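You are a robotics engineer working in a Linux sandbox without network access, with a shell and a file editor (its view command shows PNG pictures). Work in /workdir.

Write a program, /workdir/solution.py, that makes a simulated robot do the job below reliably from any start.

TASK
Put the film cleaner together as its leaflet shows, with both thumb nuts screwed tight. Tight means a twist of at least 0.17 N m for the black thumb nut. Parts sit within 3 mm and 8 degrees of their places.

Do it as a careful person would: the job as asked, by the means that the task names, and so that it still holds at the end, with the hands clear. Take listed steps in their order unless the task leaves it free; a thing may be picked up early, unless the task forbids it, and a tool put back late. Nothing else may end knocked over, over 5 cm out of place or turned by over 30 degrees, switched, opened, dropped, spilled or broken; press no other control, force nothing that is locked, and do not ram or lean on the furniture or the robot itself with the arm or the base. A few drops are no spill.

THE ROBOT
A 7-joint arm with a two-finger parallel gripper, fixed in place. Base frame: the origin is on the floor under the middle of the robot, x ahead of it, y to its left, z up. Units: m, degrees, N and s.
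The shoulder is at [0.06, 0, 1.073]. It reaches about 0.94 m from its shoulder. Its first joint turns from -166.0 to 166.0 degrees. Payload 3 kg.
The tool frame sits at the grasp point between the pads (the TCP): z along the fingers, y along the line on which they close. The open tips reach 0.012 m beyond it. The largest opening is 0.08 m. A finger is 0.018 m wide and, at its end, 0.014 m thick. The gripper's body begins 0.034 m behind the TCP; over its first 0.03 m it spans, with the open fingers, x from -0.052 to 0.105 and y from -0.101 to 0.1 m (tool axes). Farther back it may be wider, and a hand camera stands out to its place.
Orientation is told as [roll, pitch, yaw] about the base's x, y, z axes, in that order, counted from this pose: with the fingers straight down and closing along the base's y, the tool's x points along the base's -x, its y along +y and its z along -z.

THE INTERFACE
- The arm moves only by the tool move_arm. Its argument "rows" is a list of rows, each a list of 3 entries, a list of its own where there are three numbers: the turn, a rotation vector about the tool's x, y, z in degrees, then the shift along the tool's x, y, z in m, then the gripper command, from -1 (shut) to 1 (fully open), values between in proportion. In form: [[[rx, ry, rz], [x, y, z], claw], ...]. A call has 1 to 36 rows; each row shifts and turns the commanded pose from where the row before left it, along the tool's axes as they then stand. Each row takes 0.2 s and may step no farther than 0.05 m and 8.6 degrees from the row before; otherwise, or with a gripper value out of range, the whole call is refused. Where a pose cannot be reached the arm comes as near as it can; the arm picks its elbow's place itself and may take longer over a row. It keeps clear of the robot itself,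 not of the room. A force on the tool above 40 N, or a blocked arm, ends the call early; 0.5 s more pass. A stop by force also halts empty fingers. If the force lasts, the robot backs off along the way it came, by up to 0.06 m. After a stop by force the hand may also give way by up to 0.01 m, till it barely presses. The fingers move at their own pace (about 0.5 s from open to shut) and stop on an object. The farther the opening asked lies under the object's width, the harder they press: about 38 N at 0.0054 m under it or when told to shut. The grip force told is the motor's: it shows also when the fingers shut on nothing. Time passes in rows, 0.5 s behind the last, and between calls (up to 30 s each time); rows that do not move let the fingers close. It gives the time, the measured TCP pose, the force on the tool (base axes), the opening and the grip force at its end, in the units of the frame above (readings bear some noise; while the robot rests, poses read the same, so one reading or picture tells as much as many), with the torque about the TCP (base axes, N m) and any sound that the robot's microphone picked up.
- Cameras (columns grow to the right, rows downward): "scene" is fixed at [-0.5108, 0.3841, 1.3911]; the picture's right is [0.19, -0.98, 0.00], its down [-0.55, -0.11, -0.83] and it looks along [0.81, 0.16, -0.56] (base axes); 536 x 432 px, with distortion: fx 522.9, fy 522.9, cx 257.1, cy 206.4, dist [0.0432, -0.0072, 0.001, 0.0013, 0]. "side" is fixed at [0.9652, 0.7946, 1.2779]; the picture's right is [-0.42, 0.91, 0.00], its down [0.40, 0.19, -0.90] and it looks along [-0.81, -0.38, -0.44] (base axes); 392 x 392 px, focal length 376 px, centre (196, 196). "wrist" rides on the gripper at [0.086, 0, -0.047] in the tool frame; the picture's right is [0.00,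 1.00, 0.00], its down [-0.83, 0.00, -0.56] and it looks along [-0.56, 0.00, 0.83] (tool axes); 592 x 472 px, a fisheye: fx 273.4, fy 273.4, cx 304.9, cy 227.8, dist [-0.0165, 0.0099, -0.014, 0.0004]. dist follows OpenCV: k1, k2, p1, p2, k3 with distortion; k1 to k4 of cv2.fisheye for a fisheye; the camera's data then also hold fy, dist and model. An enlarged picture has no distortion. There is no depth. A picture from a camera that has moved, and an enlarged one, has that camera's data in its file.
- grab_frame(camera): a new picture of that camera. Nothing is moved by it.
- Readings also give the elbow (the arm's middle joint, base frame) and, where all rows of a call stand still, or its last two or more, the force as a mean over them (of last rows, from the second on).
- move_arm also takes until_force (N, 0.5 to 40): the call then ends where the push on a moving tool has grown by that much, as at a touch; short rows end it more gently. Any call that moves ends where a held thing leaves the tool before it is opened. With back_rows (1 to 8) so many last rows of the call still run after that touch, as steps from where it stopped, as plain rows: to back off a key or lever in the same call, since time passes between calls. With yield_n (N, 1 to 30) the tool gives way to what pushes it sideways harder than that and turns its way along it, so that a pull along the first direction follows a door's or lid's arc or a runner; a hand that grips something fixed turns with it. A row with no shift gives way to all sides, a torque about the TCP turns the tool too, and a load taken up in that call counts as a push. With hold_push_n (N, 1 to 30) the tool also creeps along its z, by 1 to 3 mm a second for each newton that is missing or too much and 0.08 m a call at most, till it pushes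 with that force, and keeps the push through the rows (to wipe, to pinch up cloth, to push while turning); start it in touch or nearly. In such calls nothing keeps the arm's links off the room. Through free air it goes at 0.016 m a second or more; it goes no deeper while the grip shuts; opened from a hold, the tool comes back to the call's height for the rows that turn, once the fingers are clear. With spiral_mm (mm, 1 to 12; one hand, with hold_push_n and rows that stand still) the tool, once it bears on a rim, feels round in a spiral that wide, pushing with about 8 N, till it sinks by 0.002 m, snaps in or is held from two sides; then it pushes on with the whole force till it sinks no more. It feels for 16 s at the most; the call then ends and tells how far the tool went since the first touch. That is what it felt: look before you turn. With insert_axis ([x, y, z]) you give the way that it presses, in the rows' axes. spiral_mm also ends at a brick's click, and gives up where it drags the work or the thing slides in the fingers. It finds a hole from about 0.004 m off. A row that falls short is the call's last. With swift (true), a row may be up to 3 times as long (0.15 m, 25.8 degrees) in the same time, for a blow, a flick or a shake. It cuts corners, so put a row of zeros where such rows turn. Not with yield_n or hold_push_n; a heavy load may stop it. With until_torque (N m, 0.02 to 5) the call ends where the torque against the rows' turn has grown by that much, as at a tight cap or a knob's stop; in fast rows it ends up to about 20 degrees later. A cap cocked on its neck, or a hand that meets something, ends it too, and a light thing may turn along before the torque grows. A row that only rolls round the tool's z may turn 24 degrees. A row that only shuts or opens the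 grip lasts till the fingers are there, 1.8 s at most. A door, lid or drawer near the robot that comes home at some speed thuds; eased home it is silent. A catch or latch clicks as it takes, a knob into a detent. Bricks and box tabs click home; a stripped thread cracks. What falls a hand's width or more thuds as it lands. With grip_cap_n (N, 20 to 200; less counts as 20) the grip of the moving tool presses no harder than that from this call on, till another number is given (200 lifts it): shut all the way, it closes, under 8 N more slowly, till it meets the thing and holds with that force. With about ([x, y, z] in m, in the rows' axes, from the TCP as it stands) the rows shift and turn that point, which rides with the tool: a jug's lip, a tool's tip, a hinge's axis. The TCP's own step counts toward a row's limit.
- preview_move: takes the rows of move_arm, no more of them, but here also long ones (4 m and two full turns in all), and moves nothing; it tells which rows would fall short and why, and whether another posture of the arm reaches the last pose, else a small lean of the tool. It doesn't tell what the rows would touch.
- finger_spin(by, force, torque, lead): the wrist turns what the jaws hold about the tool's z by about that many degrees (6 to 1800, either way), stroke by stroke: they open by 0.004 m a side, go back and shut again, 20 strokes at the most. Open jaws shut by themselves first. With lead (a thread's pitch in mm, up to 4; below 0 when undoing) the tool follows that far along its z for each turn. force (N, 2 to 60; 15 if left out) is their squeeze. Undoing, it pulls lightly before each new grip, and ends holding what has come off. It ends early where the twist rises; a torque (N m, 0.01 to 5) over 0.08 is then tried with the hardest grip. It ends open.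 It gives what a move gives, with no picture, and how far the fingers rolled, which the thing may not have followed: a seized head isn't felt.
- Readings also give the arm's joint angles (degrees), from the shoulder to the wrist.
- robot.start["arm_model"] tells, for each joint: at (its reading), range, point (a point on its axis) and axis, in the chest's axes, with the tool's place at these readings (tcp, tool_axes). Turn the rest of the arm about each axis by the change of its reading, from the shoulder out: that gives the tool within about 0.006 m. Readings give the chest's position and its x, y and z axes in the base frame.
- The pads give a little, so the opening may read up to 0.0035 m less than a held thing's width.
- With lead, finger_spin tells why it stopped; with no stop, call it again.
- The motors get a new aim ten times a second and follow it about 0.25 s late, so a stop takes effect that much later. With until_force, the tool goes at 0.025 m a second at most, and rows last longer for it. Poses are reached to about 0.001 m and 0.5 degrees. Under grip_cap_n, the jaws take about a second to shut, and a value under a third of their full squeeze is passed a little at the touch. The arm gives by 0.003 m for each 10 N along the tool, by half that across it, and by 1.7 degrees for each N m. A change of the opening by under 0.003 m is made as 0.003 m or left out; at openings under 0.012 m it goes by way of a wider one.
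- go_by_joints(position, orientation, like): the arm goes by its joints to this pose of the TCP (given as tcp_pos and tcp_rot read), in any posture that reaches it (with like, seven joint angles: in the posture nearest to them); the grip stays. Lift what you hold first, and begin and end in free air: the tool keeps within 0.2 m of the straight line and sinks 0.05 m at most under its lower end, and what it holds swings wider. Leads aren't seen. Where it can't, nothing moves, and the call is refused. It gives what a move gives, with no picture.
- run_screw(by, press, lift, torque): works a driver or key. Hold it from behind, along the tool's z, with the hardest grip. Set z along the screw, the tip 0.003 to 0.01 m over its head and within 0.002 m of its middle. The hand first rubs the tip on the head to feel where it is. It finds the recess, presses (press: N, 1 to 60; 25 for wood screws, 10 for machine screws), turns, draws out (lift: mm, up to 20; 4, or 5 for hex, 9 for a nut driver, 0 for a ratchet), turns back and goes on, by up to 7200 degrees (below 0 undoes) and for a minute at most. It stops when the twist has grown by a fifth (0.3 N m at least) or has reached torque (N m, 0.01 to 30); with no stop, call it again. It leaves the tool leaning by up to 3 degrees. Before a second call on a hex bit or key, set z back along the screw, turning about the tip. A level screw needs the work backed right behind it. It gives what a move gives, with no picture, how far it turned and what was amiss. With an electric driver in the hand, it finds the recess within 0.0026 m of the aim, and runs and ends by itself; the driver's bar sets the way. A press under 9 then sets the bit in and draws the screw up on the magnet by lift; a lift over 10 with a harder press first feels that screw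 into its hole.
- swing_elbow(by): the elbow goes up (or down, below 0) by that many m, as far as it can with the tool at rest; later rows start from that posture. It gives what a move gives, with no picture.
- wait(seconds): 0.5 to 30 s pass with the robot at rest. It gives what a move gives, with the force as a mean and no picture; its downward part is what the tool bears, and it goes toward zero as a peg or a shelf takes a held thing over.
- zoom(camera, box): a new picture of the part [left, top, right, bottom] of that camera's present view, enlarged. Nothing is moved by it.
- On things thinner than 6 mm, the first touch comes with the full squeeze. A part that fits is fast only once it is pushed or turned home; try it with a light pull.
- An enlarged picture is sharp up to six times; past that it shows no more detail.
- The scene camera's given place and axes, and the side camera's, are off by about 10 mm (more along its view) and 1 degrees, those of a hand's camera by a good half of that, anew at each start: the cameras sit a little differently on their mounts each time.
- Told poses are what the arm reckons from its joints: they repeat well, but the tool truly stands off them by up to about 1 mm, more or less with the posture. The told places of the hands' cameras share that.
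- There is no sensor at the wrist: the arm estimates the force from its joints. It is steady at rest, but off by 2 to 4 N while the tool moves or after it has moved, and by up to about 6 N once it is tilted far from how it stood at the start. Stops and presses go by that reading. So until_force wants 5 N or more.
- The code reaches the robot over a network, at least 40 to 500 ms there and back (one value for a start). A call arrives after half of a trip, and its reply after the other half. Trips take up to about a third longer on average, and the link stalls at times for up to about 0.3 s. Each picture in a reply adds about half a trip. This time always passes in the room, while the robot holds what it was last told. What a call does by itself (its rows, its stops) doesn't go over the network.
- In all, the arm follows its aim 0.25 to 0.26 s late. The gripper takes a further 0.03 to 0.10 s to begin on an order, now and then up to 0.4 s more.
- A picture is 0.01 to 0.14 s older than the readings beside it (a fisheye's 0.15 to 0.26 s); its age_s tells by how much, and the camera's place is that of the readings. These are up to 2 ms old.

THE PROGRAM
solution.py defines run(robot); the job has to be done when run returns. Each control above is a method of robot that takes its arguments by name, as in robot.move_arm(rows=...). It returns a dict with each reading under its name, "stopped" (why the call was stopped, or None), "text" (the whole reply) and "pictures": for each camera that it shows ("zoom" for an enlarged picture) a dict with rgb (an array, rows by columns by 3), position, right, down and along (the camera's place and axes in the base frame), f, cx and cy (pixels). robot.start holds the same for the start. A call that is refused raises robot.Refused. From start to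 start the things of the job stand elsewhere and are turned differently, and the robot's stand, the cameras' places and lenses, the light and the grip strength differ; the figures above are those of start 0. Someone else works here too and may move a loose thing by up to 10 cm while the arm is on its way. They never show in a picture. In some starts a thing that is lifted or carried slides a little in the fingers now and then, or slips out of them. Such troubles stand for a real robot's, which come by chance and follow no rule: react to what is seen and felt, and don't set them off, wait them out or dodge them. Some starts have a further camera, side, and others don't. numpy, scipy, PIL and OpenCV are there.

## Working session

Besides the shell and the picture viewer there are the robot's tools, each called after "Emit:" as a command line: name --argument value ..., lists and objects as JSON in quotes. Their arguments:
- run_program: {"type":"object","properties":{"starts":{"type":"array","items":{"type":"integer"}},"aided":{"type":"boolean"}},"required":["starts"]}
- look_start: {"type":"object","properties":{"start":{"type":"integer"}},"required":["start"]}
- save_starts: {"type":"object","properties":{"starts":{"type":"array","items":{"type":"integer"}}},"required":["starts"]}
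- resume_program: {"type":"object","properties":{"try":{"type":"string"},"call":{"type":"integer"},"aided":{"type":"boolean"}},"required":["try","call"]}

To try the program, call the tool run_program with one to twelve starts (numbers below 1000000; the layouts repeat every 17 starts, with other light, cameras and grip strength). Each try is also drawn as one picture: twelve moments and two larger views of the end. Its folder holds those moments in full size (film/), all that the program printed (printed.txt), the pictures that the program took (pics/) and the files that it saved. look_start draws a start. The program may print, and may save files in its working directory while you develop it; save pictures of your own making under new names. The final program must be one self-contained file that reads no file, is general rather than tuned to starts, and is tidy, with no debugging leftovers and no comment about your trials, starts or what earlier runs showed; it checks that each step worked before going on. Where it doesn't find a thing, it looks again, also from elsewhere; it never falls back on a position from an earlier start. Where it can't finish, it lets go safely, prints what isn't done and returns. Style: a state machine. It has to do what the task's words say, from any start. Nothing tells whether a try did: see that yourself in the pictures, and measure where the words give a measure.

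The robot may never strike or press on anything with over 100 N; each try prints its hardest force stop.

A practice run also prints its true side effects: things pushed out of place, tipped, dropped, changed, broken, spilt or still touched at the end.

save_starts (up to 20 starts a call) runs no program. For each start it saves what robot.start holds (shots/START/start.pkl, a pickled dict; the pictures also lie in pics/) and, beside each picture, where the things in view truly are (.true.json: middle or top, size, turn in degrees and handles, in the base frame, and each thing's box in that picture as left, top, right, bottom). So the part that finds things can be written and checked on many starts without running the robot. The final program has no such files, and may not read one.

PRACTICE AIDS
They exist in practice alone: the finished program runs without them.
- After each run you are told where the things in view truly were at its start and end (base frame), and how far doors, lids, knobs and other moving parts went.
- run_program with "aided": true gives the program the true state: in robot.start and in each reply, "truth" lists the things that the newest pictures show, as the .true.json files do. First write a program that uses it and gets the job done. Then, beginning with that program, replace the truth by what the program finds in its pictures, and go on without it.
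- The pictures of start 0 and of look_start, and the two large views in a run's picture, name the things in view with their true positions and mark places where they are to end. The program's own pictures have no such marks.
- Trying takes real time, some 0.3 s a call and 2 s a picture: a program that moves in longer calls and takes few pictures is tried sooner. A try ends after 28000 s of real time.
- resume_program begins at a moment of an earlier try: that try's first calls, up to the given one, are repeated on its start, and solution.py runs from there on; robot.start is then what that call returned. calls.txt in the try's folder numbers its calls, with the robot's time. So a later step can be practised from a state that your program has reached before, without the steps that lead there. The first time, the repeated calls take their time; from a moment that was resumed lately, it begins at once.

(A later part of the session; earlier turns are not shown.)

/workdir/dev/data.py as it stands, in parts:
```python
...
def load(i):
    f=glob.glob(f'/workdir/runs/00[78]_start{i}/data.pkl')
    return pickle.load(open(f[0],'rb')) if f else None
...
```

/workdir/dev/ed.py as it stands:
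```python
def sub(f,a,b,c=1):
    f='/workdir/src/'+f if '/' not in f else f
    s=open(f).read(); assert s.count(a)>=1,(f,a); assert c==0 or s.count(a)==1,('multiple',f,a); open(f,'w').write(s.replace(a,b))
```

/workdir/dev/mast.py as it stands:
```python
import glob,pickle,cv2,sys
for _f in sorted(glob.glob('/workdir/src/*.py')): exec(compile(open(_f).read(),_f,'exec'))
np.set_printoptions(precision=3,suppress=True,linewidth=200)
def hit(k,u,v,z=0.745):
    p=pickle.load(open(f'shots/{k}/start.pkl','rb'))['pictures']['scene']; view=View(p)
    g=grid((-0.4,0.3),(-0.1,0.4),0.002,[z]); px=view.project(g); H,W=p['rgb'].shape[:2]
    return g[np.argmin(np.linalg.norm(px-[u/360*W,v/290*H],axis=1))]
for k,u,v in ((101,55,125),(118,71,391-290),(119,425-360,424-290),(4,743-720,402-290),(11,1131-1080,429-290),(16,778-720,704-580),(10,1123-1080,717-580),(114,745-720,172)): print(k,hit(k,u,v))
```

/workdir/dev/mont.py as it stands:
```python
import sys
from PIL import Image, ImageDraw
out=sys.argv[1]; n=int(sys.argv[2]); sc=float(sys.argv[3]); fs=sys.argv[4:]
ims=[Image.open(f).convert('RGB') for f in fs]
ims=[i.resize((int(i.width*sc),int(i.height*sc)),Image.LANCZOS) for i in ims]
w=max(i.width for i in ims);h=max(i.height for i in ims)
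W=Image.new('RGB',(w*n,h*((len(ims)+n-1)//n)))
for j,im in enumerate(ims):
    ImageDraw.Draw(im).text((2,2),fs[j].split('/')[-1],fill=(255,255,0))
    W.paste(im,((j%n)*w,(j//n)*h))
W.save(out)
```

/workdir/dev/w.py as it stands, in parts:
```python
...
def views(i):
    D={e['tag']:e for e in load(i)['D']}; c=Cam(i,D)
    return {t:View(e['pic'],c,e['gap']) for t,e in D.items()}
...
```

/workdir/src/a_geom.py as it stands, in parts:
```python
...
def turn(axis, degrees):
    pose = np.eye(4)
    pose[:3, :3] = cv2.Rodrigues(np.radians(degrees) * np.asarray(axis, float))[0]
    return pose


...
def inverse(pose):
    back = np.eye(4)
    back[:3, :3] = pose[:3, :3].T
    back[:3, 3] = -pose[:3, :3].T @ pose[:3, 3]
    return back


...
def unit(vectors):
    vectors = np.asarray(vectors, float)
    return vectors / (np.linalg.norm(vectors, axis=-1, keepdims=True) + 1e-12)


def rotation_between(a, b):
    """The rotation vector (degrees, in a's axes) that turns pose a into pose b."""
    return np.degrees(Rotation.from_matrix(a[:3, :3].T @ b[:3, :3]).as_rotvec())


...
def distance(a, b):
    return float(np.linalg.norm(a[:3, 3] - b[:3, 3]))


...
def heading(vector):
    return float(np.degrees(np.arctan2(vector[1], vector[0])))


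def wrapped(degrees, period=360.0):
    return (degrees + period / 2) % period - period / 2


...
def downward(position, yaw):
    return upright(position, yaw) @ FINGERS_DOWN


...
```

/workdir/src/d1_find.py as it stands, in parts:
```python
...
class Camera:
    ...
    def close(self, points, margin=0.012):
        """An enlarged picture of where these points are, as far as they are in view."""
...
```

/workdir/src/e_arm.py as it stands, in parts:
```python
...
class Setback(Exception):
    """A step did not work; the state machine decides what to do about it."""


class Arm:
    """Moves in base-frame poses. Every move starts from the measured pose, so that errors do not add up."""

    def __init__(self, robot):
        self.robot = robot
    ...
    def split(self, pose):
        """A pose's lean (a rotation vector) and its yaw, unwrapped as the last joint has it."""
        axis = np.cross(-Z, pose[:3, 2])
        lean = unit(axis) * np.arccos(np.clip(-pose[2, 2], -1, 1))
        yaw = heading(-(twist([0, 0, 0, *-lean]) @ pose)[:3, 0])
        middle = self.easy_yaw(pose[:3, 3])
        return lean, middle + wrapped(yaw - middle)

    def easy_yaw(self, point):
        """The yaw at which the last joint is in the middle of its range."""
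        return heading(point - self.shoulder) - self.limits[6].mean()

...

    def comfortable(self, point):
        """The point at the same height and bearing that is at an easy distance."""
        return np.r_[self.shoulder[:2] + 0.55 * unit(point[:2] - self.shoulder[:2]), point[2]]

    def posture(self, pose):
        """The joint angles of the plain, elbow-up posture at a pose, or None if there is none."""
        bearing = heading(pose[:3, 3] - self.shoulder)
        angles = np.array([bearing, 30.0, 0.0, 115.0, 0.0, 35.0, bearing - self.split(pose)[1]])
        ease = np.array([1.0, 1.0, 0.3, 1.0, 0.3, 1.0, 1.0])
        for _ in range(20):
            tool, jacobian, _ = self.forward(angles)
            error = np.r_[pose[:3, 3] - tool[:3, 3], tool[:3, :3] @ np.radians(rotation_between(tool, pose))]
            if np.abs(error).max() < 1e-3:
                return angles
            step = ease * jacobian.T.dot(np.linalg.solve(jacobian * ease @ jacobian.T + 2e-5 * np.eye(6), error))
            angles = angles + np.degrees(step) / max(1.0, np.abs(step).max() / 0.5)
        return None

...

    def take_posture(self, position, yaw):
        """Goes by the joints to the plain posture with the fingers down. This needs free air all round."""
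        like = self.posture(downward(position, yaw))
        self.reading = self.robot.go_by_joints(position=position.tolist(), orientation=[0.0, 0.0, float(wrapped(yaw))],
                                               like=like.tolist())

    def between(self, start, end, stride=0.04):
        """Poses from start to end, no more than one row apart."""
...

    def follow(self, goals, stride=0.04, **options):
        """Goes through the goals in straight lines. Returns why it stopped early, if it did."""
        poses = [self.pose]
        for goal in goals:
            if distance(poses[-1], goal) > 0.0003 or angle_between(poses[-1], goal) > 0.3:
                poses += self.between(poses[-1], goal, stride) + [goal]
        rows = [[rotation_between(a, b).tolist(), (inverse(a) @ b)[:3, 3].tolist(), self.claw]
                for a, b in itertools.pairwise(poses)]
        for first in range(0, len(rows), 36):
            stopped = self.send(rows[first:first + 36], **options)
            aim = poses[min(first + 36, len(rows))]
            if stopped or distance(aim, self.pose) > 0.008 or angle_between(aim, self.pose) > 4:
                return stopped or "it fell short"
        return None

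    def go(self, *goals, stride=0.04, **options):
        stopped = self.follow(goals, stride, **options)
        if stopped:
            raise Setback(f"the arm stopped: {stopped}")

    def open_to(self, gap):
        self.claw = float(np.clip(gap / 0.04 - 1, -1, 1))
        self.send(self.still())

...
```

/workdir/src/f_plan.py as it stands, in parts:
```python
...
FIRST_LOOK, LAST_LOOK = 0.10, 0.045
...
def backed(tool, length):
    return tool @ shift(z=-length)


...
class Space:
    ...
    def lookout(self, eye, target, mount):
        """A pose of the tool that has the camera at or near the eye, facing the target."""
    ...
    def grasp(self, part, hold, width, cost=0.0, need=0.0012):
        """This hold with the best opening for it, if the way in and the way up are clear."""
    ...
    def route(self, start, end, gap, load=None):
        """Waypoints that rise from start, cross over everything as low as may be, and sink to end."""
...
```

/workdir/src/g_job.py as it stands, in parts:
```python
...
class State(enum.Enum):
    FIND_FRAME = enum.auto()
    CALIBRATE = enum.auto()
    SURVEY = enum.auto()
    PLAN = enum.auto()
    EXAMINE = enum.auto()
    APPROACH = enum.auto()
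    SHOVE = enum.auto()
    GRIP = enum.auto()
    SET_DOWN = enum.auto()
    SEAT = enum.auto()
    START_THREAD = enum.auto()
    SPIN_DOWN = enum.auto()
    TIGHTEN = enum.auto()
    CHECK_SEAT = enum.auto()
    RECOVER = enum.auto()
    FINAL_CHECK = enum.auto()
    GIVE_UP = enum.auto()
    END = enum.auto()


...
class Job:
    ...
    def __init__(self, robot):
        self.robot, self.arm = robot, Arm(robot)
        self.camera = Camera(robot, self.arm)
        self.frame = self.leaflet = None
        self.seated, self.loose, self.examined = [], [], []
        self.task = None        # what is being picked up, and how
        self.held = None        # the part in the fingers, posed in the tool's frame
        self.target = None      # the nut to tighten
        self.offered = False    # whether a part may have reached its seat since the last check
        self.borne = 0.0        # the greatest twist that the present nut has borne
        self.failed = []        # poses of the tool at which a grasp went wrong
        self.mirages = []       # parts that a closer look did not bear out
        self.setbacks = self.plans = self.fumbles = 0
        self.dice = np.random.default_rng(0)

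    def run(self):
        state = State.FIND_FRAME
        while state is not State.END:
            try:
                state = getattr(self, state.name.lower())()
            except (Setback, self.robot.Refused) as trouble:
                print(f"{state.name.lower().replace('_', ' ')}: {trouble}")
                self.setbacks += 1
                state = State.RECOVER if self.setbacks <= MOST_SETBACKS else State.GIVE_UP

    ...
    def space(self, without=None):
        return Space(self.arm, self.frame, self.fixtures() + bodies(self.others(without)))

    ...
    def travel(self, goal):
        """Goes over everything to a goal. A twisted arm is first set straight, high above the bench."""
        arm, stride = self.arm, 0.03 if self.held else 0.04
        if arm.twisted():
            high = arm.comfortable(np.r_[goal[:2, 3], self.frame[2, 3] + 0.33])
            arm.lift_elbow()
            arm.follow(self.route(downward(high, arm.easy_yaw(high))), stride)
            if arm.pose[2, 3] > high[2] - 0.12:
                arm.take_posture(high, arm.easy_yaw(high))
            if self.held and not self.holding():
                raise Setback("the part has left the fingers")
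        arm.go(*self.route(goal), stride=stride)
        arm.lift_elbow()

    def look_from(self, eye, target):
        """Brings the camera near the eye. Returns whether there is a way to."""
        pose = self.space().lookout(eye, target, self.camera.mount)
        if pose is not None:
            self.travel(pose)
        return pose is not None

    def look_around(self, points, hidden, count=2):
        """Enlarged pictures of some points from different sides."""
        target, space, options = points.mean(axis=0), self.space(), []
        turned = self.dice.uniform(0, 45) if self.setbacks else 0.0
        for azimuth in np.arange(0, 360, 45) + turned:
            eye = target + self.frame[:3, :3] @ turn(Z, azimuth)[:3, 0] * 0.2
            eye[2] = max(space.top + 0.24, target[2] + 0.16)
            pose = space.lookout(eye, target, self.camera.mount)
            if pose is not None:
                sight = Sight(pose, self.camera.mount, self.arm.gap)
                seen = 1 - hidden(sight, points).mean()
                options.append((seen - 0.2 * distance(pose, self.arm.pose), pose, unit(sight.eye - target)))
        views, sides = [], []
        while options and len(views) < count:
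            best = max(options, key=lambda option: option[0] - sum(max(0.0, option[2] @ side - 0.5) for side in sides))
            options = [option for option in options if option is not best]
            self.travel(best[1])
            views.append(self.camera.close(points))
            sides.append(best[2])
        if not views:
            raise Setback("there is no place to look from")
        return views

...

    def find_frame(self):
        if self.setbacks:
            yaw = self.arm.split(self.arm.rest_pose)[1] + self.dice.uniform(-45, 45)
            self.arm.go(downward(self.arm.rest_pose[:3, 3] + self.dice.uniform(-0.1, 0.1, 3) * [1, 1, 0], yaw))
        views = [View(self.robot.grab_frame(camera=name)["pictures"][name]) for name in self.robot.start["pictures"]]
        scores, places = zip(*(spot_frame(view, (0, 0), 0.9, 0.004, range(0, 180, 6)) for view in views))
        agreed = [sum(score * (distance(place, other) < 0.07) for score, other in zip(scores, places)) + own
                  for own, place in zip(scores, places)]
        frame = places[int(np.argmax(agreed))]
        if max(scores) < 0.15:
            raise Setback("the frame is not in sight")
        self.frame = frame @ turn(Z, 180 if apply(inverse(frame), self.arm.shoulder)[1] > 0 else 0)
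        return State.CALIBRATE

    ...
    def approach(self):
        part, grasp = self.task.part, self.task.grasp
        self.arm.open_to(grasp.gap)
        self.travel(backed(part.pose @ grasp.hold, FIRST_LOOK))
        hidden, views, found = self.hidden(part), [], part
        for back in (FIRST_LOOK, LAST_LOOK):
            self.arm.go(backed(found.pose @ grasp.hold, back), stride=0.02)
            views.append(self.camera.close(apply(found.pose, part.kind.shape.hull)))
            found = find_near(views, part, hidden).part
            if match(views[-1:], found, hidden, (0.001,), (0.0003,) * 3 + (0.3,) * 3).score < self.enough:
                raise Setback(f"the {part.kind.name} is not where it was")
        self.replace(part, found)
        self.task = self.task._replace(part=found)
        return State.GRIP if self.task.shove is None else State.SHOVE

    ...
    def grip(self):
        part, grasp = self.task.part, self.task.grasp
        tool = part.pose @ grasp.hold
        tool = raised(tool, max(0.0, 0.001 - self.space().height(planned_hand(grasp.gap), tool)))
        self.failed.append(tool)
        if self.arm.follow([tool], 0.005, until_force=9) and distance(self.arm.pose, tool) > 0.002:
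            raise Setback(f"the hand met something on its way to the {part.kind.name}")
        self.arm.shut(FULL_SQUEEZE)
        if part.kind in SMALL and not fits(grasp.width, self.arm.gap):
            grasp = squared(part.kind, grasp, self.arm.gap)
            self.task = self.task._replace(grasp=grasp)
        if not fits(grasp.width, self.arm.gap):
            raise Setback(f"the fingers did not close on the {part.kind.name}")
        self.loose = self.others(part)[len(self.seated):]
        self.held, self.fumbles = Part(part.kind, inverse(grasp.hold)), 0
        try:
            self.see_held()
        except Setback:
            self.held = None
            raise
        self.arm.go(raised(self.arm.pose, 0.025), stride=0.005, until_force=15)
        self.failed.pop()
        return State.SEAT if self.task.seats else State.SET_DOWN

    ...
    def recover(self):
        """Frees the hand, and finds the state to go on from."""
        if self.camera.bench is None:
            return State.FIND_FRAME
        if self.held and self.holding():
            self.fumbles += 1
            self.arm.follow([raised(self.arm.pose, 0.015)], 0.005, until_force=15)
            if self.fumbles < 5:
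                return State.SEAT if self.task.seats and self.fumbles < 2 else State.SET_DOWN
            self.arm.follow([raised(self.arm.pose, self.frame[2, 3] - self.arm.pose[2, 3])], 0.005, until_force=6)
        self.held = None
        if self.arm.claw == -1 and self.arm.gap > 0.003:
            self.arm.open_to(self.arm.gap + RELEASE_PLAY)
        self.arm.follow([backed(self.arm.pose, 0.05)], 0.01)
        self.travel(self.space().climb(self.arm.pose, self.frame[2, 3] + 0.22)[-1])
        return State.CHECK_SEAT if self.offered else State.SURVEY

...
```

```bash
cd /workdir && export OMP_NUM_THREADS=1 && python3 dev/mast.py; python3 - <<'E'
import json,glob,numpy as np
names=('white adhesive roll','blue tacky roll','red pressure block','yellow bridge','black thumb nut')
for k in range(100,120):
    ts=[]
    for f in glob.glob(f'shots/{k}/pics/*.true.json'):
        d=json.load(open(f)); d=d if isinstance(d,list) else d.get('things',d)
        ts+=[t for t in d if t['name'] in names]
    c=np.array([t['centre'] for t in ts]); b=np.degrees(np.arctan2(c[:,1],c[:,0]-0.06)); i=np.argmax(b)
    print(k,round(b.min()),round(b.max()),c[i],ts[i]['name'])
E
sed -n 1,415p src/f_plan.py
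```

```text
101 [-0.162  0.154  0.745]
118 [-0.224  0.186  0.745]
119 [-0.116  0.184  0.745]
4 [-0.3    0.154  0.745]
11 [-0.142  0.15   0.745]
16 [-0.144  0.176  0.745]
10 [-0.07   0.182  0.745]
114 [-0.114  0.178  0.745]
100 48 91 [0.045 0.651 0.758] white adhesive roll
101 39 91 [0.052 0.652 0.744] yellow bridge
102 49 91 [0.046 0.614 0.751] blue tacky roll
103 30 73 [0.234 0.582 0.744] yellow bridge
104 -96 -54 [ 0.424 -0.498  0.744] yellow bridge
105 42 89 [0.067 0.575 0.744] yellow bridge
106 42 78 [0.171 0.542 0.744] yellow bridge
107 24 69 [0.273 0.567 0.761] blue tacky roll
108 54 91 [0.051 0.747 0.744] yellow bridge
109 46 93 [0.023 0.614 0.753] white adhesive roll
110 -14 37 [0.526 0.355 0.759] blue tacky roll
111 12 65 [0.339 0.597 0.744] yellow bridge
112 42 90 [0.063 0.666 0.744] yellow bridge
113 49 93 [0.024 0.599 0.744] yellow bridge
114 51 94 [0.013 0.743 0.744] yellow bridge
115 2 49 [0.44  0.436 0.755] blue tacky roll
116 49 92 [0.039 0.664 0.744] yellow bridge
117 49 91 [0.045 0.651 0.758] white adhesive roll
118 39 91 [0.052 0.652 0.744] yellow bridge
119 49 91 [0.046 0.614 0.751] blue tacky roll


# ---------------------------------------------------------------- planning

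# The hold is the tool's pose in the part's frame; the gap is the opening to come and go with.
Grasp = namedtuple("Grasp", "cost hold width gap")
# Where a held part is let go, and from how far above it is lowered.
Placing = namedtuple("Placing", "cost pose entry")
# A part to pick up, either to seat it or to lay it elsewhere, or else to shove along a vector.
Task = namedtuple("Task", "cost part grasp seats shove", defaults=[None])

STEEPEST = 60
FIRST_LOOK, LAST_LOOK = 0.10, 0.045
RELEASE_PLAY, SHOVE_RUN_UP = 0.008, 0.004
HANDY = np.array([-0.03, -0.13, 0.0])


def raised(pose, height):
    return shift(z=height) @ pose


def backed(tool, length):
    return tool @ shift(z=-length)


def planned_hand(gap):
    return hand_shape(round(gap, 3), 0.002)


@functools.cache
def feelers(width):
    """A few points just inside the lower part of the hand, for a quick first test of grasps."""
    skins = [Shape([solid], 0.006).skin for solid in planned_hand(width + 0.005).solids]
    points = np.vstack([skin - 0.003 * np.sign(skin - skin.mean(axis=0)) for skin in skins])
    return points[points[:, 2] > -0.07]


def rest_of(part):
    return max(part.kind.rests, key=lambda rest: rest.pose[2, :3] @ part.pose[2, :3])


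def rank_of(part):
    return rest_of(part).rank


def at_rest(part, top):
    """A part as it will lie when it has been let go on the bench."""
    if part.kind in ROLLS:
        return part
    pose = turning(part.pose[:3, :3] @ rest_of(part).pose[2, :3], Z) @ part.pose
    pose[:3, 3] = *part.pose[:2, 3], top - np.min(part.kind.shape.corners @ pose[2, :3])
    return Part(part.kind, pose)


def fits(width, gap):
    """Whether shut jaws with this gap may be holding a thing of this width."""
    return -0.0045 < gap - width < 0.002


def squared(kind, grasp, gap):
    """The grasp that results when a part that was taken askew turns between the pads till it fits."""
    closing = grasp.hold[:3, 1]
    pinch = min(kind.pinches, key=lambda option: 500 * abs(gap + 0.0015 - option.width)
                + option.cost - 5 * abs(option.axis @ closing))
    hold = turning(closing, pinch.axis * np.sign(pinch.axis @ closing)) @ grasp.hold
    hold[:3, 3] = grasp.hold[:3, 3]
    return grasp._replace(hold=hold, width=pinch.width)


@functools.cache
def drafts(kind):
    """Every hold on a kind of part that is worth trying, with its width and its cost."""
    pitches = np.arange(-180, 180, 6 if kind not in SMALL else 3)
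    swings = np.array([turn(Y, pitch) @ shift(z=-PAD_MIDDLE) for pitch in pitches])
    holds = []
    for pinch, sign in itertools.product(kind.pinches, (1, -1)):
        base = shift(*pinch.spot)
        forward = unit(np.cross(X if abs(pinch.axis[2]) > 0.9 else np.cross(pinch.axis, Z), -pinch.axis))
        base[:3, :3] = np.c_[np.cross(sign * pinch.axis, forward), sign * pinch.axis, forward]
        holds.append(base @ swings)
    each = [(round(pinch.width, 3), pinch.cost) for pinch in kind.pinches]
    widths, costs = np.repeat(each, 2 * len(pitches), axis=0).T
    return np.vstack(holds), widths, costs + 0.3 * np.tile(pitches % 90 != 0, 2 * len(kind.pinches))


def lowest(ups, holds, widths):
    """How far the hand reaches down from a part's middle, given the way up in the part's axes."""
    in_tool = np.einsum("nij,ni->nj", holds[:, :3, :3], ups)
    lows = np.sum(ups * holds[:, :3, 3], axis=1)
    for width in np.unique(widths):
        lows[widths == width] += (in_tool[widths == width] @ planned_hand(width + 0.005).hull.T).min(axis=1)
    return lows


def seatable(kind, holds):
    """Which holds are fit to seat a part with: the camera must see it, and the fingers have room."""
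    across, closing, forward, spot = np.moveaxis(holds[:, :3], 2, 0)
    if kind is NUT:
        return (forward[:, 2] < -0.997) & (np.hypot(*spot[:, :2].T) < 0.004)
    if kind is BLOCK:
        return (np.abs(closing[:, 1]) > 0.99) & (forward[:, 2] < -0.45) & (spot[:, 2] > 0.009)
    in_sight = (spot[:, 0] + 0.092 * across[:, 0]) * np.sign(across[:, 0]) > kind.shape.solids[0].corners[:, 0].max()
    if kind in ROLLS:
        return in_sight & (np.abs(forward[:, 0]) < 0.6)
    return in_sight & (forward[:, 2] < -0.7) & (np.abs(closing[:, 1]) > 0.98)


def layings(kind, holds, widths, worst_rank):
    """For each hold, the cost of laying the part on the bench, and the way up in the part's axes."""
    costs, ups = np.full(len(holds), np.inf), np.zeros((len(holds), 3))
    axes = holds[:, :3, 1] if kind in SMALL else np.tile(X, (len(holds), 1))
    for rest in kind.rests:
        if rest.rank > worst_rank:
            continue
        for swing in np.unique(np.linspace(-1, 1, 9) * rest.slack):
            up = Rotation.from_rotvec(np.radians(swing) * axes).apply(rest.pose[2, :3])
            tilt = np.degrees(np.arccos(np.clip(-np.sum(up * holds[:, :3, 2], axis=1), -1, 1)))
            cost = 3 * rest.rank + 0.01 * tilt + 0.05 * abs(swing) * (kind not in ROLLS)
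            better = np.flatnonzero((cost < costs) & (tilt <= STEEPEST))
            ground = (up[better] @ kind.shape.hull.T).min(axis=1)
            better = better[lowest(up[better], holds[better], widths[better]) > ground + 0.001]
            costs[better], ups[better] = cost[better], up[better]
    return costs, ups


class Space:
    """The things on the bench, and the ways for the hand among them."""

    def __init__(self, arm, frame, things):
        self.arm, self.frame, self.top, self.spots = arm, frame, frame[2, 3], {}
        self.points = np.vstack([apply(pose, shape.skin) for shape, pose in things])

    def room(self, shape, pose, most=0.012):
        """The distance between a shape and the nearest thing, up to a limit."""
        local = apply(inverse(pose), self.points)
        for axis in range(3):
            local = local[(local[:, axis] > shape.low[axis] - most)
                          & (local[:, axis] < shape.high[axis] + most)]
        return float(shape.depth(local).min(initial=most)) if len(local) else most

    def height(self, shape, pose):
        return float(apply(pose, shape.hull)[:, 2].min() - self.top)

    def cells(self, points):
        cells = np.clip((points[..., :2] - self.frame[:2, 3]) / 0.003 + 200, 0, 399).astype(int)
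        return cells[..., 0], cells[..., 1]

    def relief(self):
        """The height of the highest thing over each cell of the bench."""
        heights = np.zeros((400, 400))
        np.maximum.at(heights, self.cells(self.points), self.points[:, 2])
        return heights

    def floating(self, part):
        """How far a part is from just touching what is under it."""
        return abs(min(self.height(part.kind.shape, part.pose), self.room(part.kind.shape, part.pose)))

    def hand_room(self, tool, gap, most=0.012):
        hand = planned_hand(gap)
        xs, _, zs = apply(inverse(self.frame) @ tool, hand.hull).T
        return -1.0 if zs.min() < 0.001 or xs.max() > CRATES_X else self.room(hand, tool, most)

    def within_reach(self, tool):
        """Whether the arm gets there with its wrist and forearm clear of everything."""
        joints = self.arm.forearm(tool) if slant(-tool[:3, 2]) <= STEEPEST + 1 else None
        if joints is None:
            return False
        wrist, elbow = joints
        along = np.clip((self.points - wrist) @ unit(elbow - wrist), 0, None)
        apart = np.linalg.norm(self.points - wrist - np.outer(along, unit(elbow - wrist)), axis=1)
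        x, _, z = apply(inverse(self.frame), wrist)
        return apart.min() > 0.095 and z > 0.075 and x < CRATES_X - 0.06

    def lookout(self, eye, target, mount):
        """A pose of the tool that has the camera at or near the eye, facing the target."""
        for pull in np.arange(0.0, 0.13, 0.03):
            spot = eye + pull * unit(self.arm.comfortable(eye) - eye)
            options = []
            for yaw in range(0, 360, 30):
                tool = downward(np.zeros(3), yaw)
                along, wanted = (tool @ mount)[:3, 2], unit(target - spot)
                off = np.degrees(np.arccos(np.clip(along @ wanted, -1, 1)))
                for tilt in {max(0.0, off - 10), max(0.0, off - 22)}:
                    pose = turn(unit(np.cross(along, wanted)), tilt) @ tool
                    pose[:3, 3] = spot - pose[:3, :3] @ mount[:3, 3]
                    swing = abs(self.arm.split(pose)[1] - self.arm.split(self.arm.pose)[1])
                    if tilt < 35:
                        options.append((off - 0.5 * tilt + 0.08 * swing, pose))
            for _, pose in sorted(options, key=lambda option: option[0]):
                if not self.arm.beyond(pose) and self.hand_room(pose, 0.08, 0.03) >= 0.03 and self.within_reach(pose):
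                    return pose
        return None

    def grasps(self, part, surcharge=0.0, failed=()):
        """The grasps that the hand can get to, roughly the best first."""
        holds, widths, costs = drafts(part.kind)
        up = part.pose[2, :3]
        tilts = np.degrees(np.arccos(np.clip(-holds[:, :3, 2] @ up, -1, 1)))
        costs = costs + 0.02 * tilts
        for tool in failed:
            hold = inverse(part.pose) @ tool
            alike = np.sum(holds[:, :3, :3] * hold[:3, :3], axis=(1, 2)) > 2.95
            costs = costs + 2 * (alike & (np.linalg.norm(holds[:, :3, 3] - hold[:3, 3], axis=1) < 0.013))
        order = np.argsort(costs + surcharge, kind="stable")
        order = order[np.isfinite((costs + surcharge)[order]) & (tilts[order] <= STEEPEST)]
        lows = lowest(np.tile(up, (len(order), 1)), holds[order], widths[order])
        order = order[lows + part.pose[2, 3] - self.top > 0.001]
        for batch in np.array_split(order, len(order) // 300 + 1):
            tools, free = part.pose @ holds[batch], np.zeros(len(batch), bool)
            for width in np.unique(widths[batch]):
                some = widths[batch] == width
                points = feelers(width) @ tools[some, :3, :3].transpose(0, 2, 1) + tools[some, None, :3, 3]
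                free[some] = np.all(points[..., 2] > self.relief[self.cells(points)], axis=1)
            yield from filter(None, (self.grasp(part, holds[k], widths[k], costs[k]) for k in batch[free]))

    def grasp(self, part, hold, width, cost=0.0, need=0.0012):
        """This hold with the best opening for it, if the way in and the way up are clear."""
        tool = part.pose @ hold
        if self.arm.beyond(tool) or self.hand_room(tool, width + 0.005) < need:
            return None
        best = None
        for play, penalty in ((0.016, 0.0), (0.009, 0.3), (0.005, 0.9)):
            room = 1.0
            for back in (0.0, 0.012, 0.025, LAST_LOOK, 0.07, FIRST_LOOK):
                room = min(room, self.hand_room(backed(tool, back), width + play))
                if room < need:
                    break
            else:
                total = cost + penalty + 200 * max(0.0, 0.006 - room)
                if best is None or total < best.cost:
                    best = Grasp(total, hold, width, width + play)
                if room >= 0.006:
                    break
        if best is None or not all(map(self.within_reach, (tool, backed(tool, FIRST_LOOK), raised(tool, 0.04)))):
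            return None
        lifts = (self.hand_room(raised(tool, up), width) for up in np.arange(0.01, 0.16, 0.012))
        return best if all(room > need for room in lifts) else None

    def seating(self, step, hold, width, near=None):
        """The best way to bring a held part down to its place, keeping near a pose of the tool."""
        kind, gap = step.kind, width + RELEASE_PLAY
        if not seatable(kind, hold[None])[0]:
            return None
        entry = UPRIGHT_TOP + 0.014 - step.pose[2, 3] if kind in ROLLS else 0.024
        best = None
        for symmetry in kind.symmetries:
            seat = self.frame @ step.pose @ symmetry
            tool = seat @ hold
            cost = 0.012 * slant(-tool[:3, 2]) + 0.004 * abs(self.arm.off_centre(tool)) * (1 if kind is NUT else 0.3)
            cost += 0.0 if near is None else 0.05 * angle_between(near, tool)
            if slant(-tool[:3, 2]) > (40 if kind in ROLLS else STEEPEST) or best is not None and cost >= best.cost:
                continue
            drop, least = entry + 0.03, 1.0
            while drop > 0:
                room = self.hand_room(raised(tool, drop), gap, 0.02)
                lower = max(0.0, drop - max(room, 0.003))
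                if self.hand_room(raised(tool, lower), gap) < (0.0025 if kind in ROLLS else 0.0003):
                    break
                drop, least = lower, min(least, room)
            cost += 50 * drop + 100 * max(0.0, 0.005 - least)
            if drop > (max(0.0, entry - 0.024) if kind in ROLLS else 0.003) or best is not None and cost >= best.cost:
                continue
            down = raised(tool, drop)
            leaving = (self.hand_room(backed(down, back), gap) for back in np.arange(0.01, 0.07, 0.01))
            if all(room > 0.0003 for room in leaving) and all(map(self.within_reach, (down, raised(tool, entry)))):
                best = Placing(cost, raised(seat, drop), entry - drop)
        return best

    def free_spots(self, kind):
        """Bare places on the bench, the handiest first."""
        if kind not in self.spots:
            step, rows = (0.06, (-0.13, 0.11)) if kind in SMALL else (0.03, (-0.13, -0.10, 0.11, 0.14))
            spots = list(itertools.product(np.arange(-0.15, 0.37, step), rows))
            spots.sort(key=lambda spot: np.hypot(spot[0] - HANDY[0], 2 * (spot[1] - HANDY[1])))
            size = np.abs(kind.shape.corners[:, :2]).max(axis=0) + (0.03 if kind in SMALL else np.array([0.012, 0.025]))
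            patch = Shape([box(both(size[0]), both(size[1]), (-0.001, 0.2), drawn=False)])
            places = [upright([*spot, 0.0], yaw) for spot in spots for yaw in (90, 270, 0, 180, 45, 135, 225, 315)]
            places = [self.frame @ place for place in places
                      if apply(place, patch.corners)[:, 1].min() > BENCH_FRONT - 0.002]
            self.spots[kind] = [place for place in places if self.room(patch, place) > 0]
        return self.spots[kind]

    def settings_down(self, kind, hold, width, worst_rank):
        """Ways to lay a held part on a bare place, as near to the right way up as may be."""
        (cost,), (up,) = layings(kind, hold[None], np.array([round(width, 3)]), worst_rank)
        return self.bare_places(kind, hold, width, up, cost) if np.isfinite(cost) else iter(())

    def bare_places(self, kind, hold, width, up, cost=0.0):
        """Ways to lay a held part on a bare place with a given direction of it pointing up."""
        lying, hand = raised(turning(up, Z), -np.min(kind.shape.corners @ up)), planned_hand(width + 0.012)
        for spot in self.free_spots(kind):
            tool = spot @ lying @ hold
            path = [raised(tool, height) for height in (0.0, 0.02, 0.05, 0.09)] + [backed(tool, 0.06)]
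            if not self.arm.beyond(tool) and all(self.room(hand, pose) > 0.006 for pose in path) \
                    and self.within_reach(tool) and self.within_reach(path[2]):
                yield Placing(cost, spot @ lying, 0.02)

    def task(self, part, step, failed, worst_rank):
        """The best way to take a part to its seat, if a step is given, or else to a bare place."""
        kind, (holds, widths, _) = part.kind, drafts(part.kind)

        def cheapest(surcharge, placing, seats):
            grasps = itertools.islice(self.grasps(part, surcharge, failed), 40)
            pairs = ((grasp, placing(grasp)) for grasp in grasps)
            tasks = (Task(grasp.cost + placed.cost + 4 * (not seats), part, grasp, seats)
                     for grasp, placed in pairs if placed)
            return min(itertools.islice(tasks, 6), key=lambda task: task.cost, default=None)

        direct = step and cheapest(np.where(seatable(kind, holds), 0, np.inf),
                                   lambda grasp: self.seating(step, grasp.hold, grasp.width), True)
        if direct and direct.cost < 5:
            return direct
        aside = cheapest(layings(kind, holds, widths, worst_rank)[0],
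                         lambda grasp: next(self.settings_down(kind, grasp.hold, grasp.width, worst_rank), None), False)
        return min(filter(None, (direct, aside)), key=lambda task: task.cost, default=None)

    def staging(self, kind, hold, width, step):
        """Where to lay a held part; if a step is given, so that the next grasp brings it nearer to its seat."""
        placings = list(itertools.islice(self.settings_down(kind, hold, width, 9), 40 if step else 1))
        for placing in placings if step else ():
            part = at_rest(Part(kind, placing.pose), self.top)
            if self.task(part, step, (), rank_of(part) - 1):
                return placing
        return next(itertools.chain(placings, self.bare_places(kind, hold, width, -hold[:3, 2])), None)

    def free_way(self, tool, length):
        """Whether the shut fingers can come to a pose along their own axis."""
        return all(self.hand_room(backed(tool, back), 0.0) > 0.001 for back in np.arange(0, length, 0.012)) \
            and self.within_reach(tool) and self.within_reach(backed(tool, length))

    def behind(self, part, spot, direction):
        """Poses in which the shut fingers can be put behind a spot of a part, the most upright first."""
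        hand, body = planned_hand(0.0), apply(part.pose, part.kind.shape.skin)
        leans = [np.eye(4)] + [turn(turn(Z, way)[:3, 0], lean) for lean in (15, 30, 45) for way in range(0, 360, 45)]
        for lean, yaw, depth in itertools.product(leans, range(0, 360, 90), (0.008, 0.005, 0.002)):
            tool = upright(spot, heading(direction)) @ lean @ downward(np.zeros(3), yaw)
            sink = max(spot[2] - depth, self.top + 0.0015) - apply(tool, hand.hull)[:, 2].min()
            tool = tool @ shift(z=sink / tool[2, 2])
            tips = apply(tool, hand.skin)
            tips = tips[tips[:, 2] < body[:, 2].max() + 0.002]
            if len(tips) and np.linalg.norm(tips - tool[:3, 3], axis=1).max() < 0.045:
                tool = shift(*direction * (np.min(body @ direction) - np.max(tips @ direction) - SHOVE_RUN_UP)) @ tool
                if not self.arm.beyond(tool) and self.free_way(tool, FIRST_LOOK):
                    yield tool

    def shoves(self, part, bare, spot, direction, pivot):
        """Shoves of a part at a spot, by their length; the part slides, or swings about a pivot."""
        shape, ends = part.kind.shape, []
        snug = min(0.0, bare.room(shape, raised(part.pose, 0.003))) - 0.002
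        for length in np.arange(0.01, 0.125 if pivot is None else 0.075, 0.01):
            move = shift(*length * direction)
            if pivot is not None:
                move = about(pivot, heading(spot + length * direction - pivot) - heading(spot - pivot))
            if bare.room(shape, raised(move @ part.pose, 0.003)) < snug or \
                    apply(inverse(self.frame) @ move @ part.pose, shape.hull)[:, 1].min() < BENCH_FRONT + 0.03:
                break
            ends.append(move @ part.pose)
        crowded, done = np.cumsum([self.room(shape, raised(end, 0.003)) < -0.001 for end in ends]) > 0, 0
        for tool in self.behind(part, spot, direction) if len(ends) > 1 else ():
            for count, end in enumerate(ends, 1):
                vector = (0.01 * count + SHOVE_RUN_UP) * direction
                if self.hand_room(shift(*vector) @ tool, 0.0) < 0.001:
                    break
                if count > done and count % 2 == 0 and self.free_way(shift(*vector) @ tool, 0.04):
                    done, grasp = count, next(bare.grasps(Part(part.kind, end)), None)
                    cost = grasp.cost + 0.05 * count if grasp else 20 + 30 * distance(end, self.frame @ shift(*HANDY))
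                    cost += 0.03 * slant(-tool[:3, 2]) + 3 * crowded[count - 1]
                    yield Task(cost, part, Grasp(cost, inverse(part.pose) @ tool, 0.0, 0.0), False, vector)
            if done >= len(ends) - 1:
                return

    def shove(self, part, bare, dice):
        """A shove that brings a part to where it can be taken, or at least to a handier place."""
        middle, half = part.pose[:3, 3], part.pose[:3, 0] * part.kind.shape.solids[0].corners[:, 0].max()
        if part.kind in SMALL:
            ways = [(middle, turn(Z, yaw)[:3, 0], None) for yaw in np.arange(0, 360, 45) + heading(self.frame[:3, 0])]
        else:
            along = unit(half * [1, 1, 0])
            ways = [(middle - end * half, end * along, None) for end in (-1, 1)]
            ways += [(middle + 0.8 * end * half, side * np.cross(Z, along), middle - 0.5 * end * half if end else None)
                     for end in (-1, 0, 1) for side in (-1, 1)]
        tasks = (task for way in ways for task in self.shoves(part, bare, *way))
        return min(tasks, key=lambda task: task.cost + dice.uniform(0, 1), default=None)

    def climb(self, pose, level):
        """Waypoints up to a level: straight up as far as the arm can, then towards easier reach."""
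        heights = np.linspace(max(0.0, level - pose[2, 3]), 0.0, 7)
        straight = next((raised(pose, height) for height in heights if self.arm.forearm(raised(pose, height))), pose)
        top = raised(pose, heights[0])
        for _ in range(8):
            if self.arm.forearm(top):
                break
            top = shift(*0.02 * unit(self.arm.comfortable(top[:3, 3]) - top[:3, 3])) @ top
        return [straight, top]

    def route(self, start, end, gap, load=None):
        """Waypoints that rise from start, cross over everything as low as may be, and sink to end."""
        def apart(a, b):
            return distance(a, b) + 0.002 * angle_between(a, b)

        def lack(pose):
            slack = min(0.012, 0.3 * apart(pose, start), 0.3 * apart(pose, end))
            moving = [(planned_hand(gap), pose)] + ([(load.kind.shape, pose @ load.pose)] if load else [])
            return max(max(slack - self.room(*body), 3 * slack - self.height(*body)) for body in moving)

        routes = []
        for level in self.top + np.array([0.07, 0.11, 0.15, 0.19, 0.22, 0.25, 0.29, 0.33]):
            stops = self.climb(start, level) + self.climb(end, level)[::-1]
            poses = [pose for a, b in itertools.pairwise(stops) for pose in self.arm.between(a, b, 0.012)]
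            worst = max(map(lack, poses))
            if worst <= 0 and all(self.within_reach(pose) for pose in poses[3:-1:4]):
                return stops + [end]
            routes.append((max(worst, 0), stops + [end]))
        return min(routes, key=lambda route: route[0])[1]
```

```bash
cd /workdir && python3 dev/mont.py /tmp/m.png 3 0.8 shots/104/pics/*.png shots/110/pics/*.png; python3 - <<'E'
import pickle,glob,numpy as np
for k in list(range(17))+list(range(100,120)):
    s=pickle.load(open(f'shots/{k}/start.pkl','rb')); p=s['tcp_pos']
    print(k,round(np.degrees(np.arctan2(p[1],p[0]-.06))),round(np.hypot(p[1],p[0]-.06),2),round(p[2],2),[round(x) for x in s['joint angles']],end=' | ' if k%2==0 else '\n')
E
```

```text
0 38 0.44 1.11 [36, -21, 2, 135, 1, 65, 38] | 1 12 0.36 1.11 [12, -36, 1, 147, 0, 69, 12]
2 -86 0.38 1.06 [-85, -29, -1, 150, -1, 59, -85] | 3 118 0.59 1.1 [124, 5, -7, 108, 1, 67, 118]
4 108 0.5 1.14 [76, -12, 30, 120, 6, 71, 103] | 5 12 0.35 1.12 [10, -37, 2, 146, 1, 72, 11]
6 72 0.36 1.07 [71, -35, 1, 152, 1, 63, 72] | 7 31 0.42 1.12 [29, -25, 2, 136, 1, 68, 31]
8 -13 0.41 1.07 [-12, -24, -1, 144, 0, 61, -12] | 9 61 0.52 1.14 [60, -8, 1, 118, 0, 70, 60]
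10 68 0.46 1.1 [68, -17, 0, 133, 0, 64, 68] | 11 95 0.41 1.09 [63, -29, 30, 141, 15, 66, 82]
12 44 0.48 1.14 [42, -14, 2, 125, 0, 70, 43] | 13 21 0.35 1.06 [25, -34, -4, 153, -2, 62, 23]
14 51 0.52 1.07 [50, -4, 1, 125, 0, 60, 51] | 15 66 0.53 1.13 [66, -5, 0, 116, 0, 69, 66]
16 83 0.38 1.05 [77, -29, 5, 151, 3, 59, 80] | 100 57 0.45 1.14 [55, -20, 1, 129, 0, 70, 56] | 101 100 0.42 1.05 [63, -26, 36, 144, 17, 59, 86]
102 81 0.41 1.05 [77, -22, 4, 145, 2, 57, 80] | 103 79 0.4 1.13 [78, -28, 1, 137, 0, 71, 78]
104 -66 0.43 1.09 [-64, -20, -1, 137, 0, 63, -65] | 105 55 0.46 1.12 [55, -16, 0, 130, 0, 66, 55]
106 81 0.47 1.05 [78, -12, 3, 135, 1, 57, 80] | 107 88 0.47 1.08 [65, -15, 21, 133, 6, 61, 83]
108 67 0.48 1.12 [66, -14, 0, 127, 0, 67, 66] | 109 62 0.4 1.05 [61, -25, 1, 147, 0, 57, 62]
110 -13 0.48 1.11 [-3, -13, -10, 127, -2, 66, -12] | 111 24 0.42 1.05 [24, -21, 0, 144, 0, 57, 24]
112 53 0.52 1.07 [53, -4, 1, 124, 0, 61, 53] | 113 50 0.45 1.06 [50, -16, 0, 137, 0, 58, 50]
114 103 0.51 1.12 [42, -16, 56, 120, 14, 70, 92] | 115 16 0.35 1.15 [13, -38, 2, 143, 2, 75, 15]
116 27 0.34 1.06 [26, -38, 1, 156, 0, 62, 26] | 117 98 0.41 1.14 [56, -34, 35, 135, 19, 75, 81]
118 105 0.42 1.08 [73, -26, 30, 141, 14, 63, 93] | 119 104 0.51 1.15 [50, -14, 49, 117, 11, 72, 95]
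```

View /tmp/m.png

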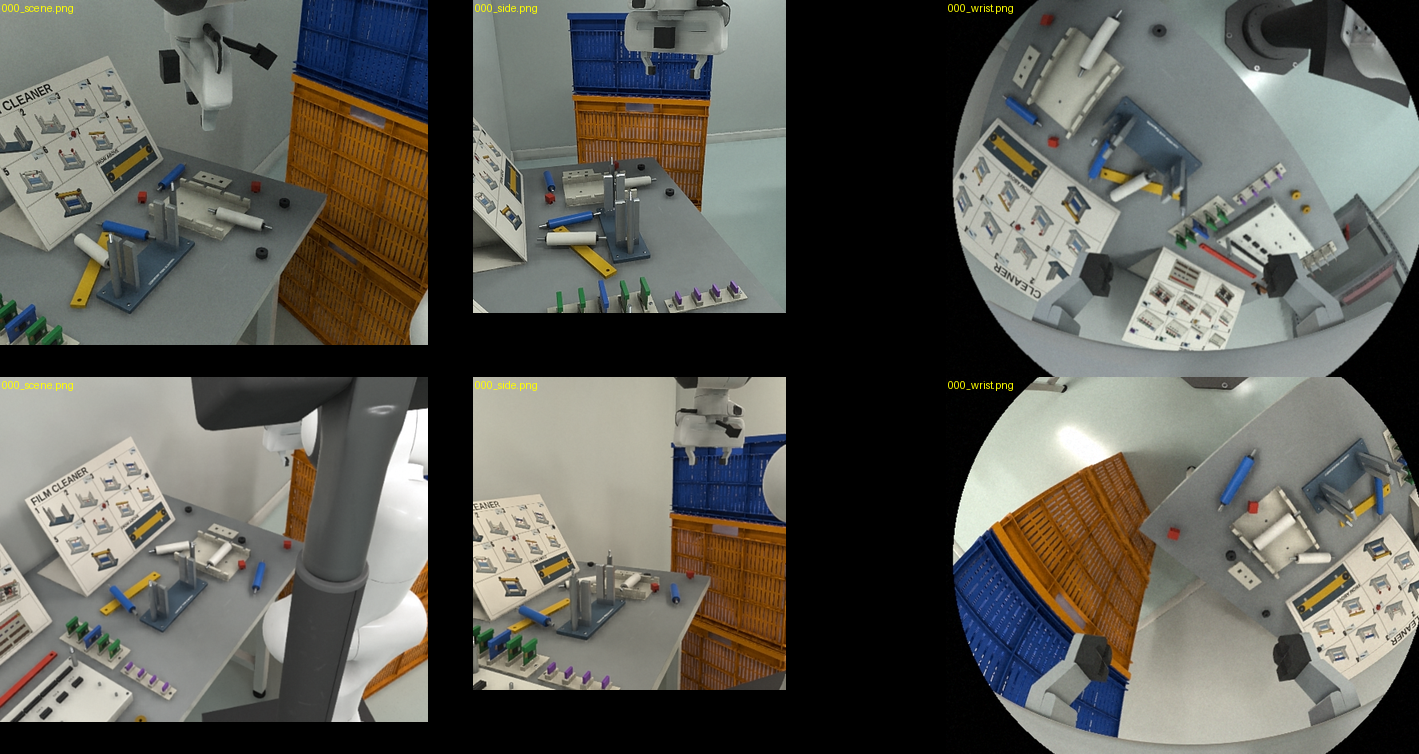

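```bash
cd /workdir && cp -r src /tmp/src_033 && cat dev/ed.py && cat > /tmp/e1.py <<'E'
exec(open('dev/ed.py').read())
A='src/e_arm.py'; G='src/g_job.py'
sub(A,'''    """A step did not work; the state machine decides what to do about it."""

''','''    """A step did not work; the state machine decides what to do about it."""


class OutOfReach(Setback):
    """The arm fell short of a pose without touching anything."""

''')
sub(A,'''    def comfortable(self, point):
        """The point at the same height and bearing that is at an easy distance."""
        return np.r_[self.shoulder[:2] + 0.55 * unit(point[:2] - self.shoulder[:2]), point[2]]
''','''    def bearing(self, point):
        return heading(point - self.shoulder)

    def around(self, bearing, radius, height):
        """The easiest downward pose at a bearing, a distance and a height from the shoulder."""
        point = self.shoulder + [*radius * turn(Z, bearing)[:2, 0], height]
        return downward(point, self.easy_yaw(point))

    def comfortable(self, point):
        """The pose at a point's height and bearing that is at an easy distance."""
        return self.around(self.bearing(point), 0.55, point[2] - self.shoulder[2])
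''')
sub(A,'return heading(point - self.shoulder) - self.limits[6].mean()','return self.bearing(point) - self.limits[6].mean()')
sub(A,'bearing = heading(pose[:3, 3] - self.shoulder)','bearing = self.bearing(pose[:3, 3])')
sub(A,'''    def take_posture(self, position, yaw):
        """Goes by the joints to the plain posture with the fingers down. This needs free air all round."""
        like = self.posture(downward(position, yaw))
        self.reading = self.robot.go_by_joints(position=position.tolist(), orientation=[0.0, 0.0, float(wrapped(yaw))],
                                               like=like.tolist())
''','''    def take_posture(self, pose):
        """Goes by the joints to the plain posture at a downward pose. This needs free air all round."""
        self.reading = self.robot.go_by_joints(position=pose[:3, 3].tolist(), like=self.posture(pose).tolist(),
                                               orientation=[0.0, 0.0, heading(-pose[:3, 0])])
''')
sub(A,'''    def follow(self, goals, stride=0.04, **options):
''','''    def rows(self, poses):
        return [[rotation_between(a, b).tolist(), (inverse(a) @ b)[:3, 3].tolist(), self.claw]
                for a, b in itertools.pairwise(poses)]

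    def barred(self, goal):
        """Whether the robot's own body is in the way of a straight move."""
        rows = self.rows([self.pose] + self.between(self.pose, goal))[:36]
        return "robot's body" in self.robot.preview_move(rows=rows)["text"]

    def follow(self, goals, stride=0.04, **options):
''')
sub(A,'''        rows = [[rotation_between(a, b).tolist(), (inverse(a) @ b)[:3, 3].tolist(), self.claw]
                for a, b in itertools.pairwise(poses)]
        for first''','''        rows = self.rows(poses)
        for first''')
sub(A,'''            raise Setback(f"the arm stopped: {stopped}")''','''            raise (Setback if self.reading["stopped"] else OutOfReach)(f"the arm stopped: {stopped}")''')
sub(G,'''    FIND_FRAME = enum.auto()
''','''    FREE_ARM = enum.auto()
    FIND_FRAME = enum.auto()
''')
sub(G,'''        self.frame = self.leaflet = None
''','''        self.frame = self.leaflet = None
        self.home = self.arm.pose
''')
sub(G,'        state = State.FIND_FRAME\n','        state = State.FREE_ARM\n')
sub(G,'''            arm.follow(self.route(downward(high, arm.easy_yaw(high))), stride)
            if arm.pose[2, 3] > high[2] - 0.12:
                arm.take_posture(high, arm.easy_yaw(high))
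''','''            arm.follow(self.route(high), stride)
            if arm.pose[2, 3] > high[2, 3] - 0.12:
                with contextlib.suppress(self.robot.Refused):
                    arm.take_posture(high)
''')
sub(G,'''    def look_from(self, eye, target):
        """Brings the camera near the eye. Returns whether there is a way to."""
        pose = self.space().lookout(eye, target, self.camera.mount)
        if pose is not None:
            self.travel(pose)
        return pose is not None
''','''    def visit(self, goal):
        """Travels to a goal that can be done without. Returns whether the arm got there."""
        with contextlib.suppress(OutOfReach):
            self.travel(goal)
            return True
        return False

    def look_from(self, eye, target):
        """Brings the camera near the eye. Returns whether there is a way to."""
        pose = self.space().lookout(eye, target, self.camera.mount)
        return pose is not None and self.visit(pose)
''')
sub(G,'''            self.travel(best[1])
            views.append(self.camera.close(points))
            sides.append(best[2])
''','''            if self.visit(best[1]):
                views.append(self.camera.close(points))
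                sides.append(best[2])
''')
sub(G,'''    def find_frame(self):
        if self.setbacks:
            yaw = self.arm.split(self.arm.rest_pose)[1] + self.dice.uniform(-45, 45)
            self.arm.go(downward(self.arm.rest_pose[:3, 3] + self.dice.uniform(-0.1, 0.1, 3) * [1, 1, 0], yaw))
''','''    def free_arm(self):
        """An arm that lies behind the mast on the robot's stand goes round it, and tucks in to swing past it."""
        arm, bearing = self.arm, self.arm.bearing(self.arm.rest_pose[:3, 3])
        side = np.sign(bearing)
        front = arm.around(bearing - 50 * side, 0.45, 0.05)
        if abs(bearing) > 60 and arm.barred(front):
            for turned, radius, height in ((abs(bearing) + 5, 0.6, 0.08), (150, 0.55, 0.12), (175, 0.48, 0.2),
                                           (175, 0.05, 0.25)):
                arm.follow([arm.around(turned * side, radius, height)], 0.02)
            arm.take_posture(arm.around(bearing - 50 * side, 0.05, 0.25))
            arm.go(front)
            self.home = front
        return State.FIND_FRAME

    def find_frame(self):
        if self.setbacks:
            yaw = self.arm.split(self.home)[1] + self.dice.uniform(-45, 45)
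            self.arm.follow([downward(self.home[:3, 3] + self.dice.uniform(-0.1, 0.1, 3) * [1, 1, 0], yaw)])
''')
sub(G,'''        self.arm.open_to(grasp.gap)
        self.travel(backed(part.pose @ grasp.hold, FIRST_LOOK))
''','''        self.failed.append(part.pose @ grasp.hold)
        self.arm.open_to(grasp.gap)
        self.travel(backed(part.pose @ grasp.hold, FIRST_LOOK))
''')
sub(G,'''        self.failed.append(tool)
''','''        self.failed[-1] = tool
''')
sub(G,'''            return State.FIND_FRAME
        if self.held''','''            return State.FREE_ARM
        if self.held''')
P='src/f_plan.py'
sub(P,'unit(self.arm.comfortable(eye) - eye)','unit(self.arm.comfortable(eye)[:3, 3] - eye)')
sub(P,'unit(self.arm.comfortable(top[:3, 3]) - top[:3, 3])','unit((self.arm.comfortable(top[:3, 3]) - top)[:3, 3])')
E
python3 /tmp/e1.py; grep -n "comfortable" src/*.py dev/*.py; python3 dev/lint.py; cp dev/wrapper.py solution.py
```

```text
def sub(f,a,b,c=1):
    f='/workdir/src/'+f if '/' not in f else f
    s=open(f).read(); assert s.count(a)>=1,(f,a); assert c==0 or s.count(a)==1,('multiple',f,a); open(f,'w').write(s.replace(a,b))
src/e_arm.py:87:    def comfortable(self, point):
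src/f_plan.py:178:            spot = eye + pull * unit(self.arm.comfortable(eye)[:3, 3] - eye)
src/f_plan.py:394:            top = shift(*0.02 * unit((self.arm.comfortable(top[:3, 3]) - top)[:3, 3])) @ top
src/g_job.py:100:            high = arm.comfortable(np.r_[goal[:2, 3], self.frame[2, 3] + 0.33])
once: ['recover', 'find_frame', 'approach', 'set_down', 'free_arm', 'grip', 'examine', 'survey', 'start_thread', 'give_up', 'spin_down', 'final_check', 'plan', 'check_seat']
outline {'_eye'}
attrs set()
blank []
```

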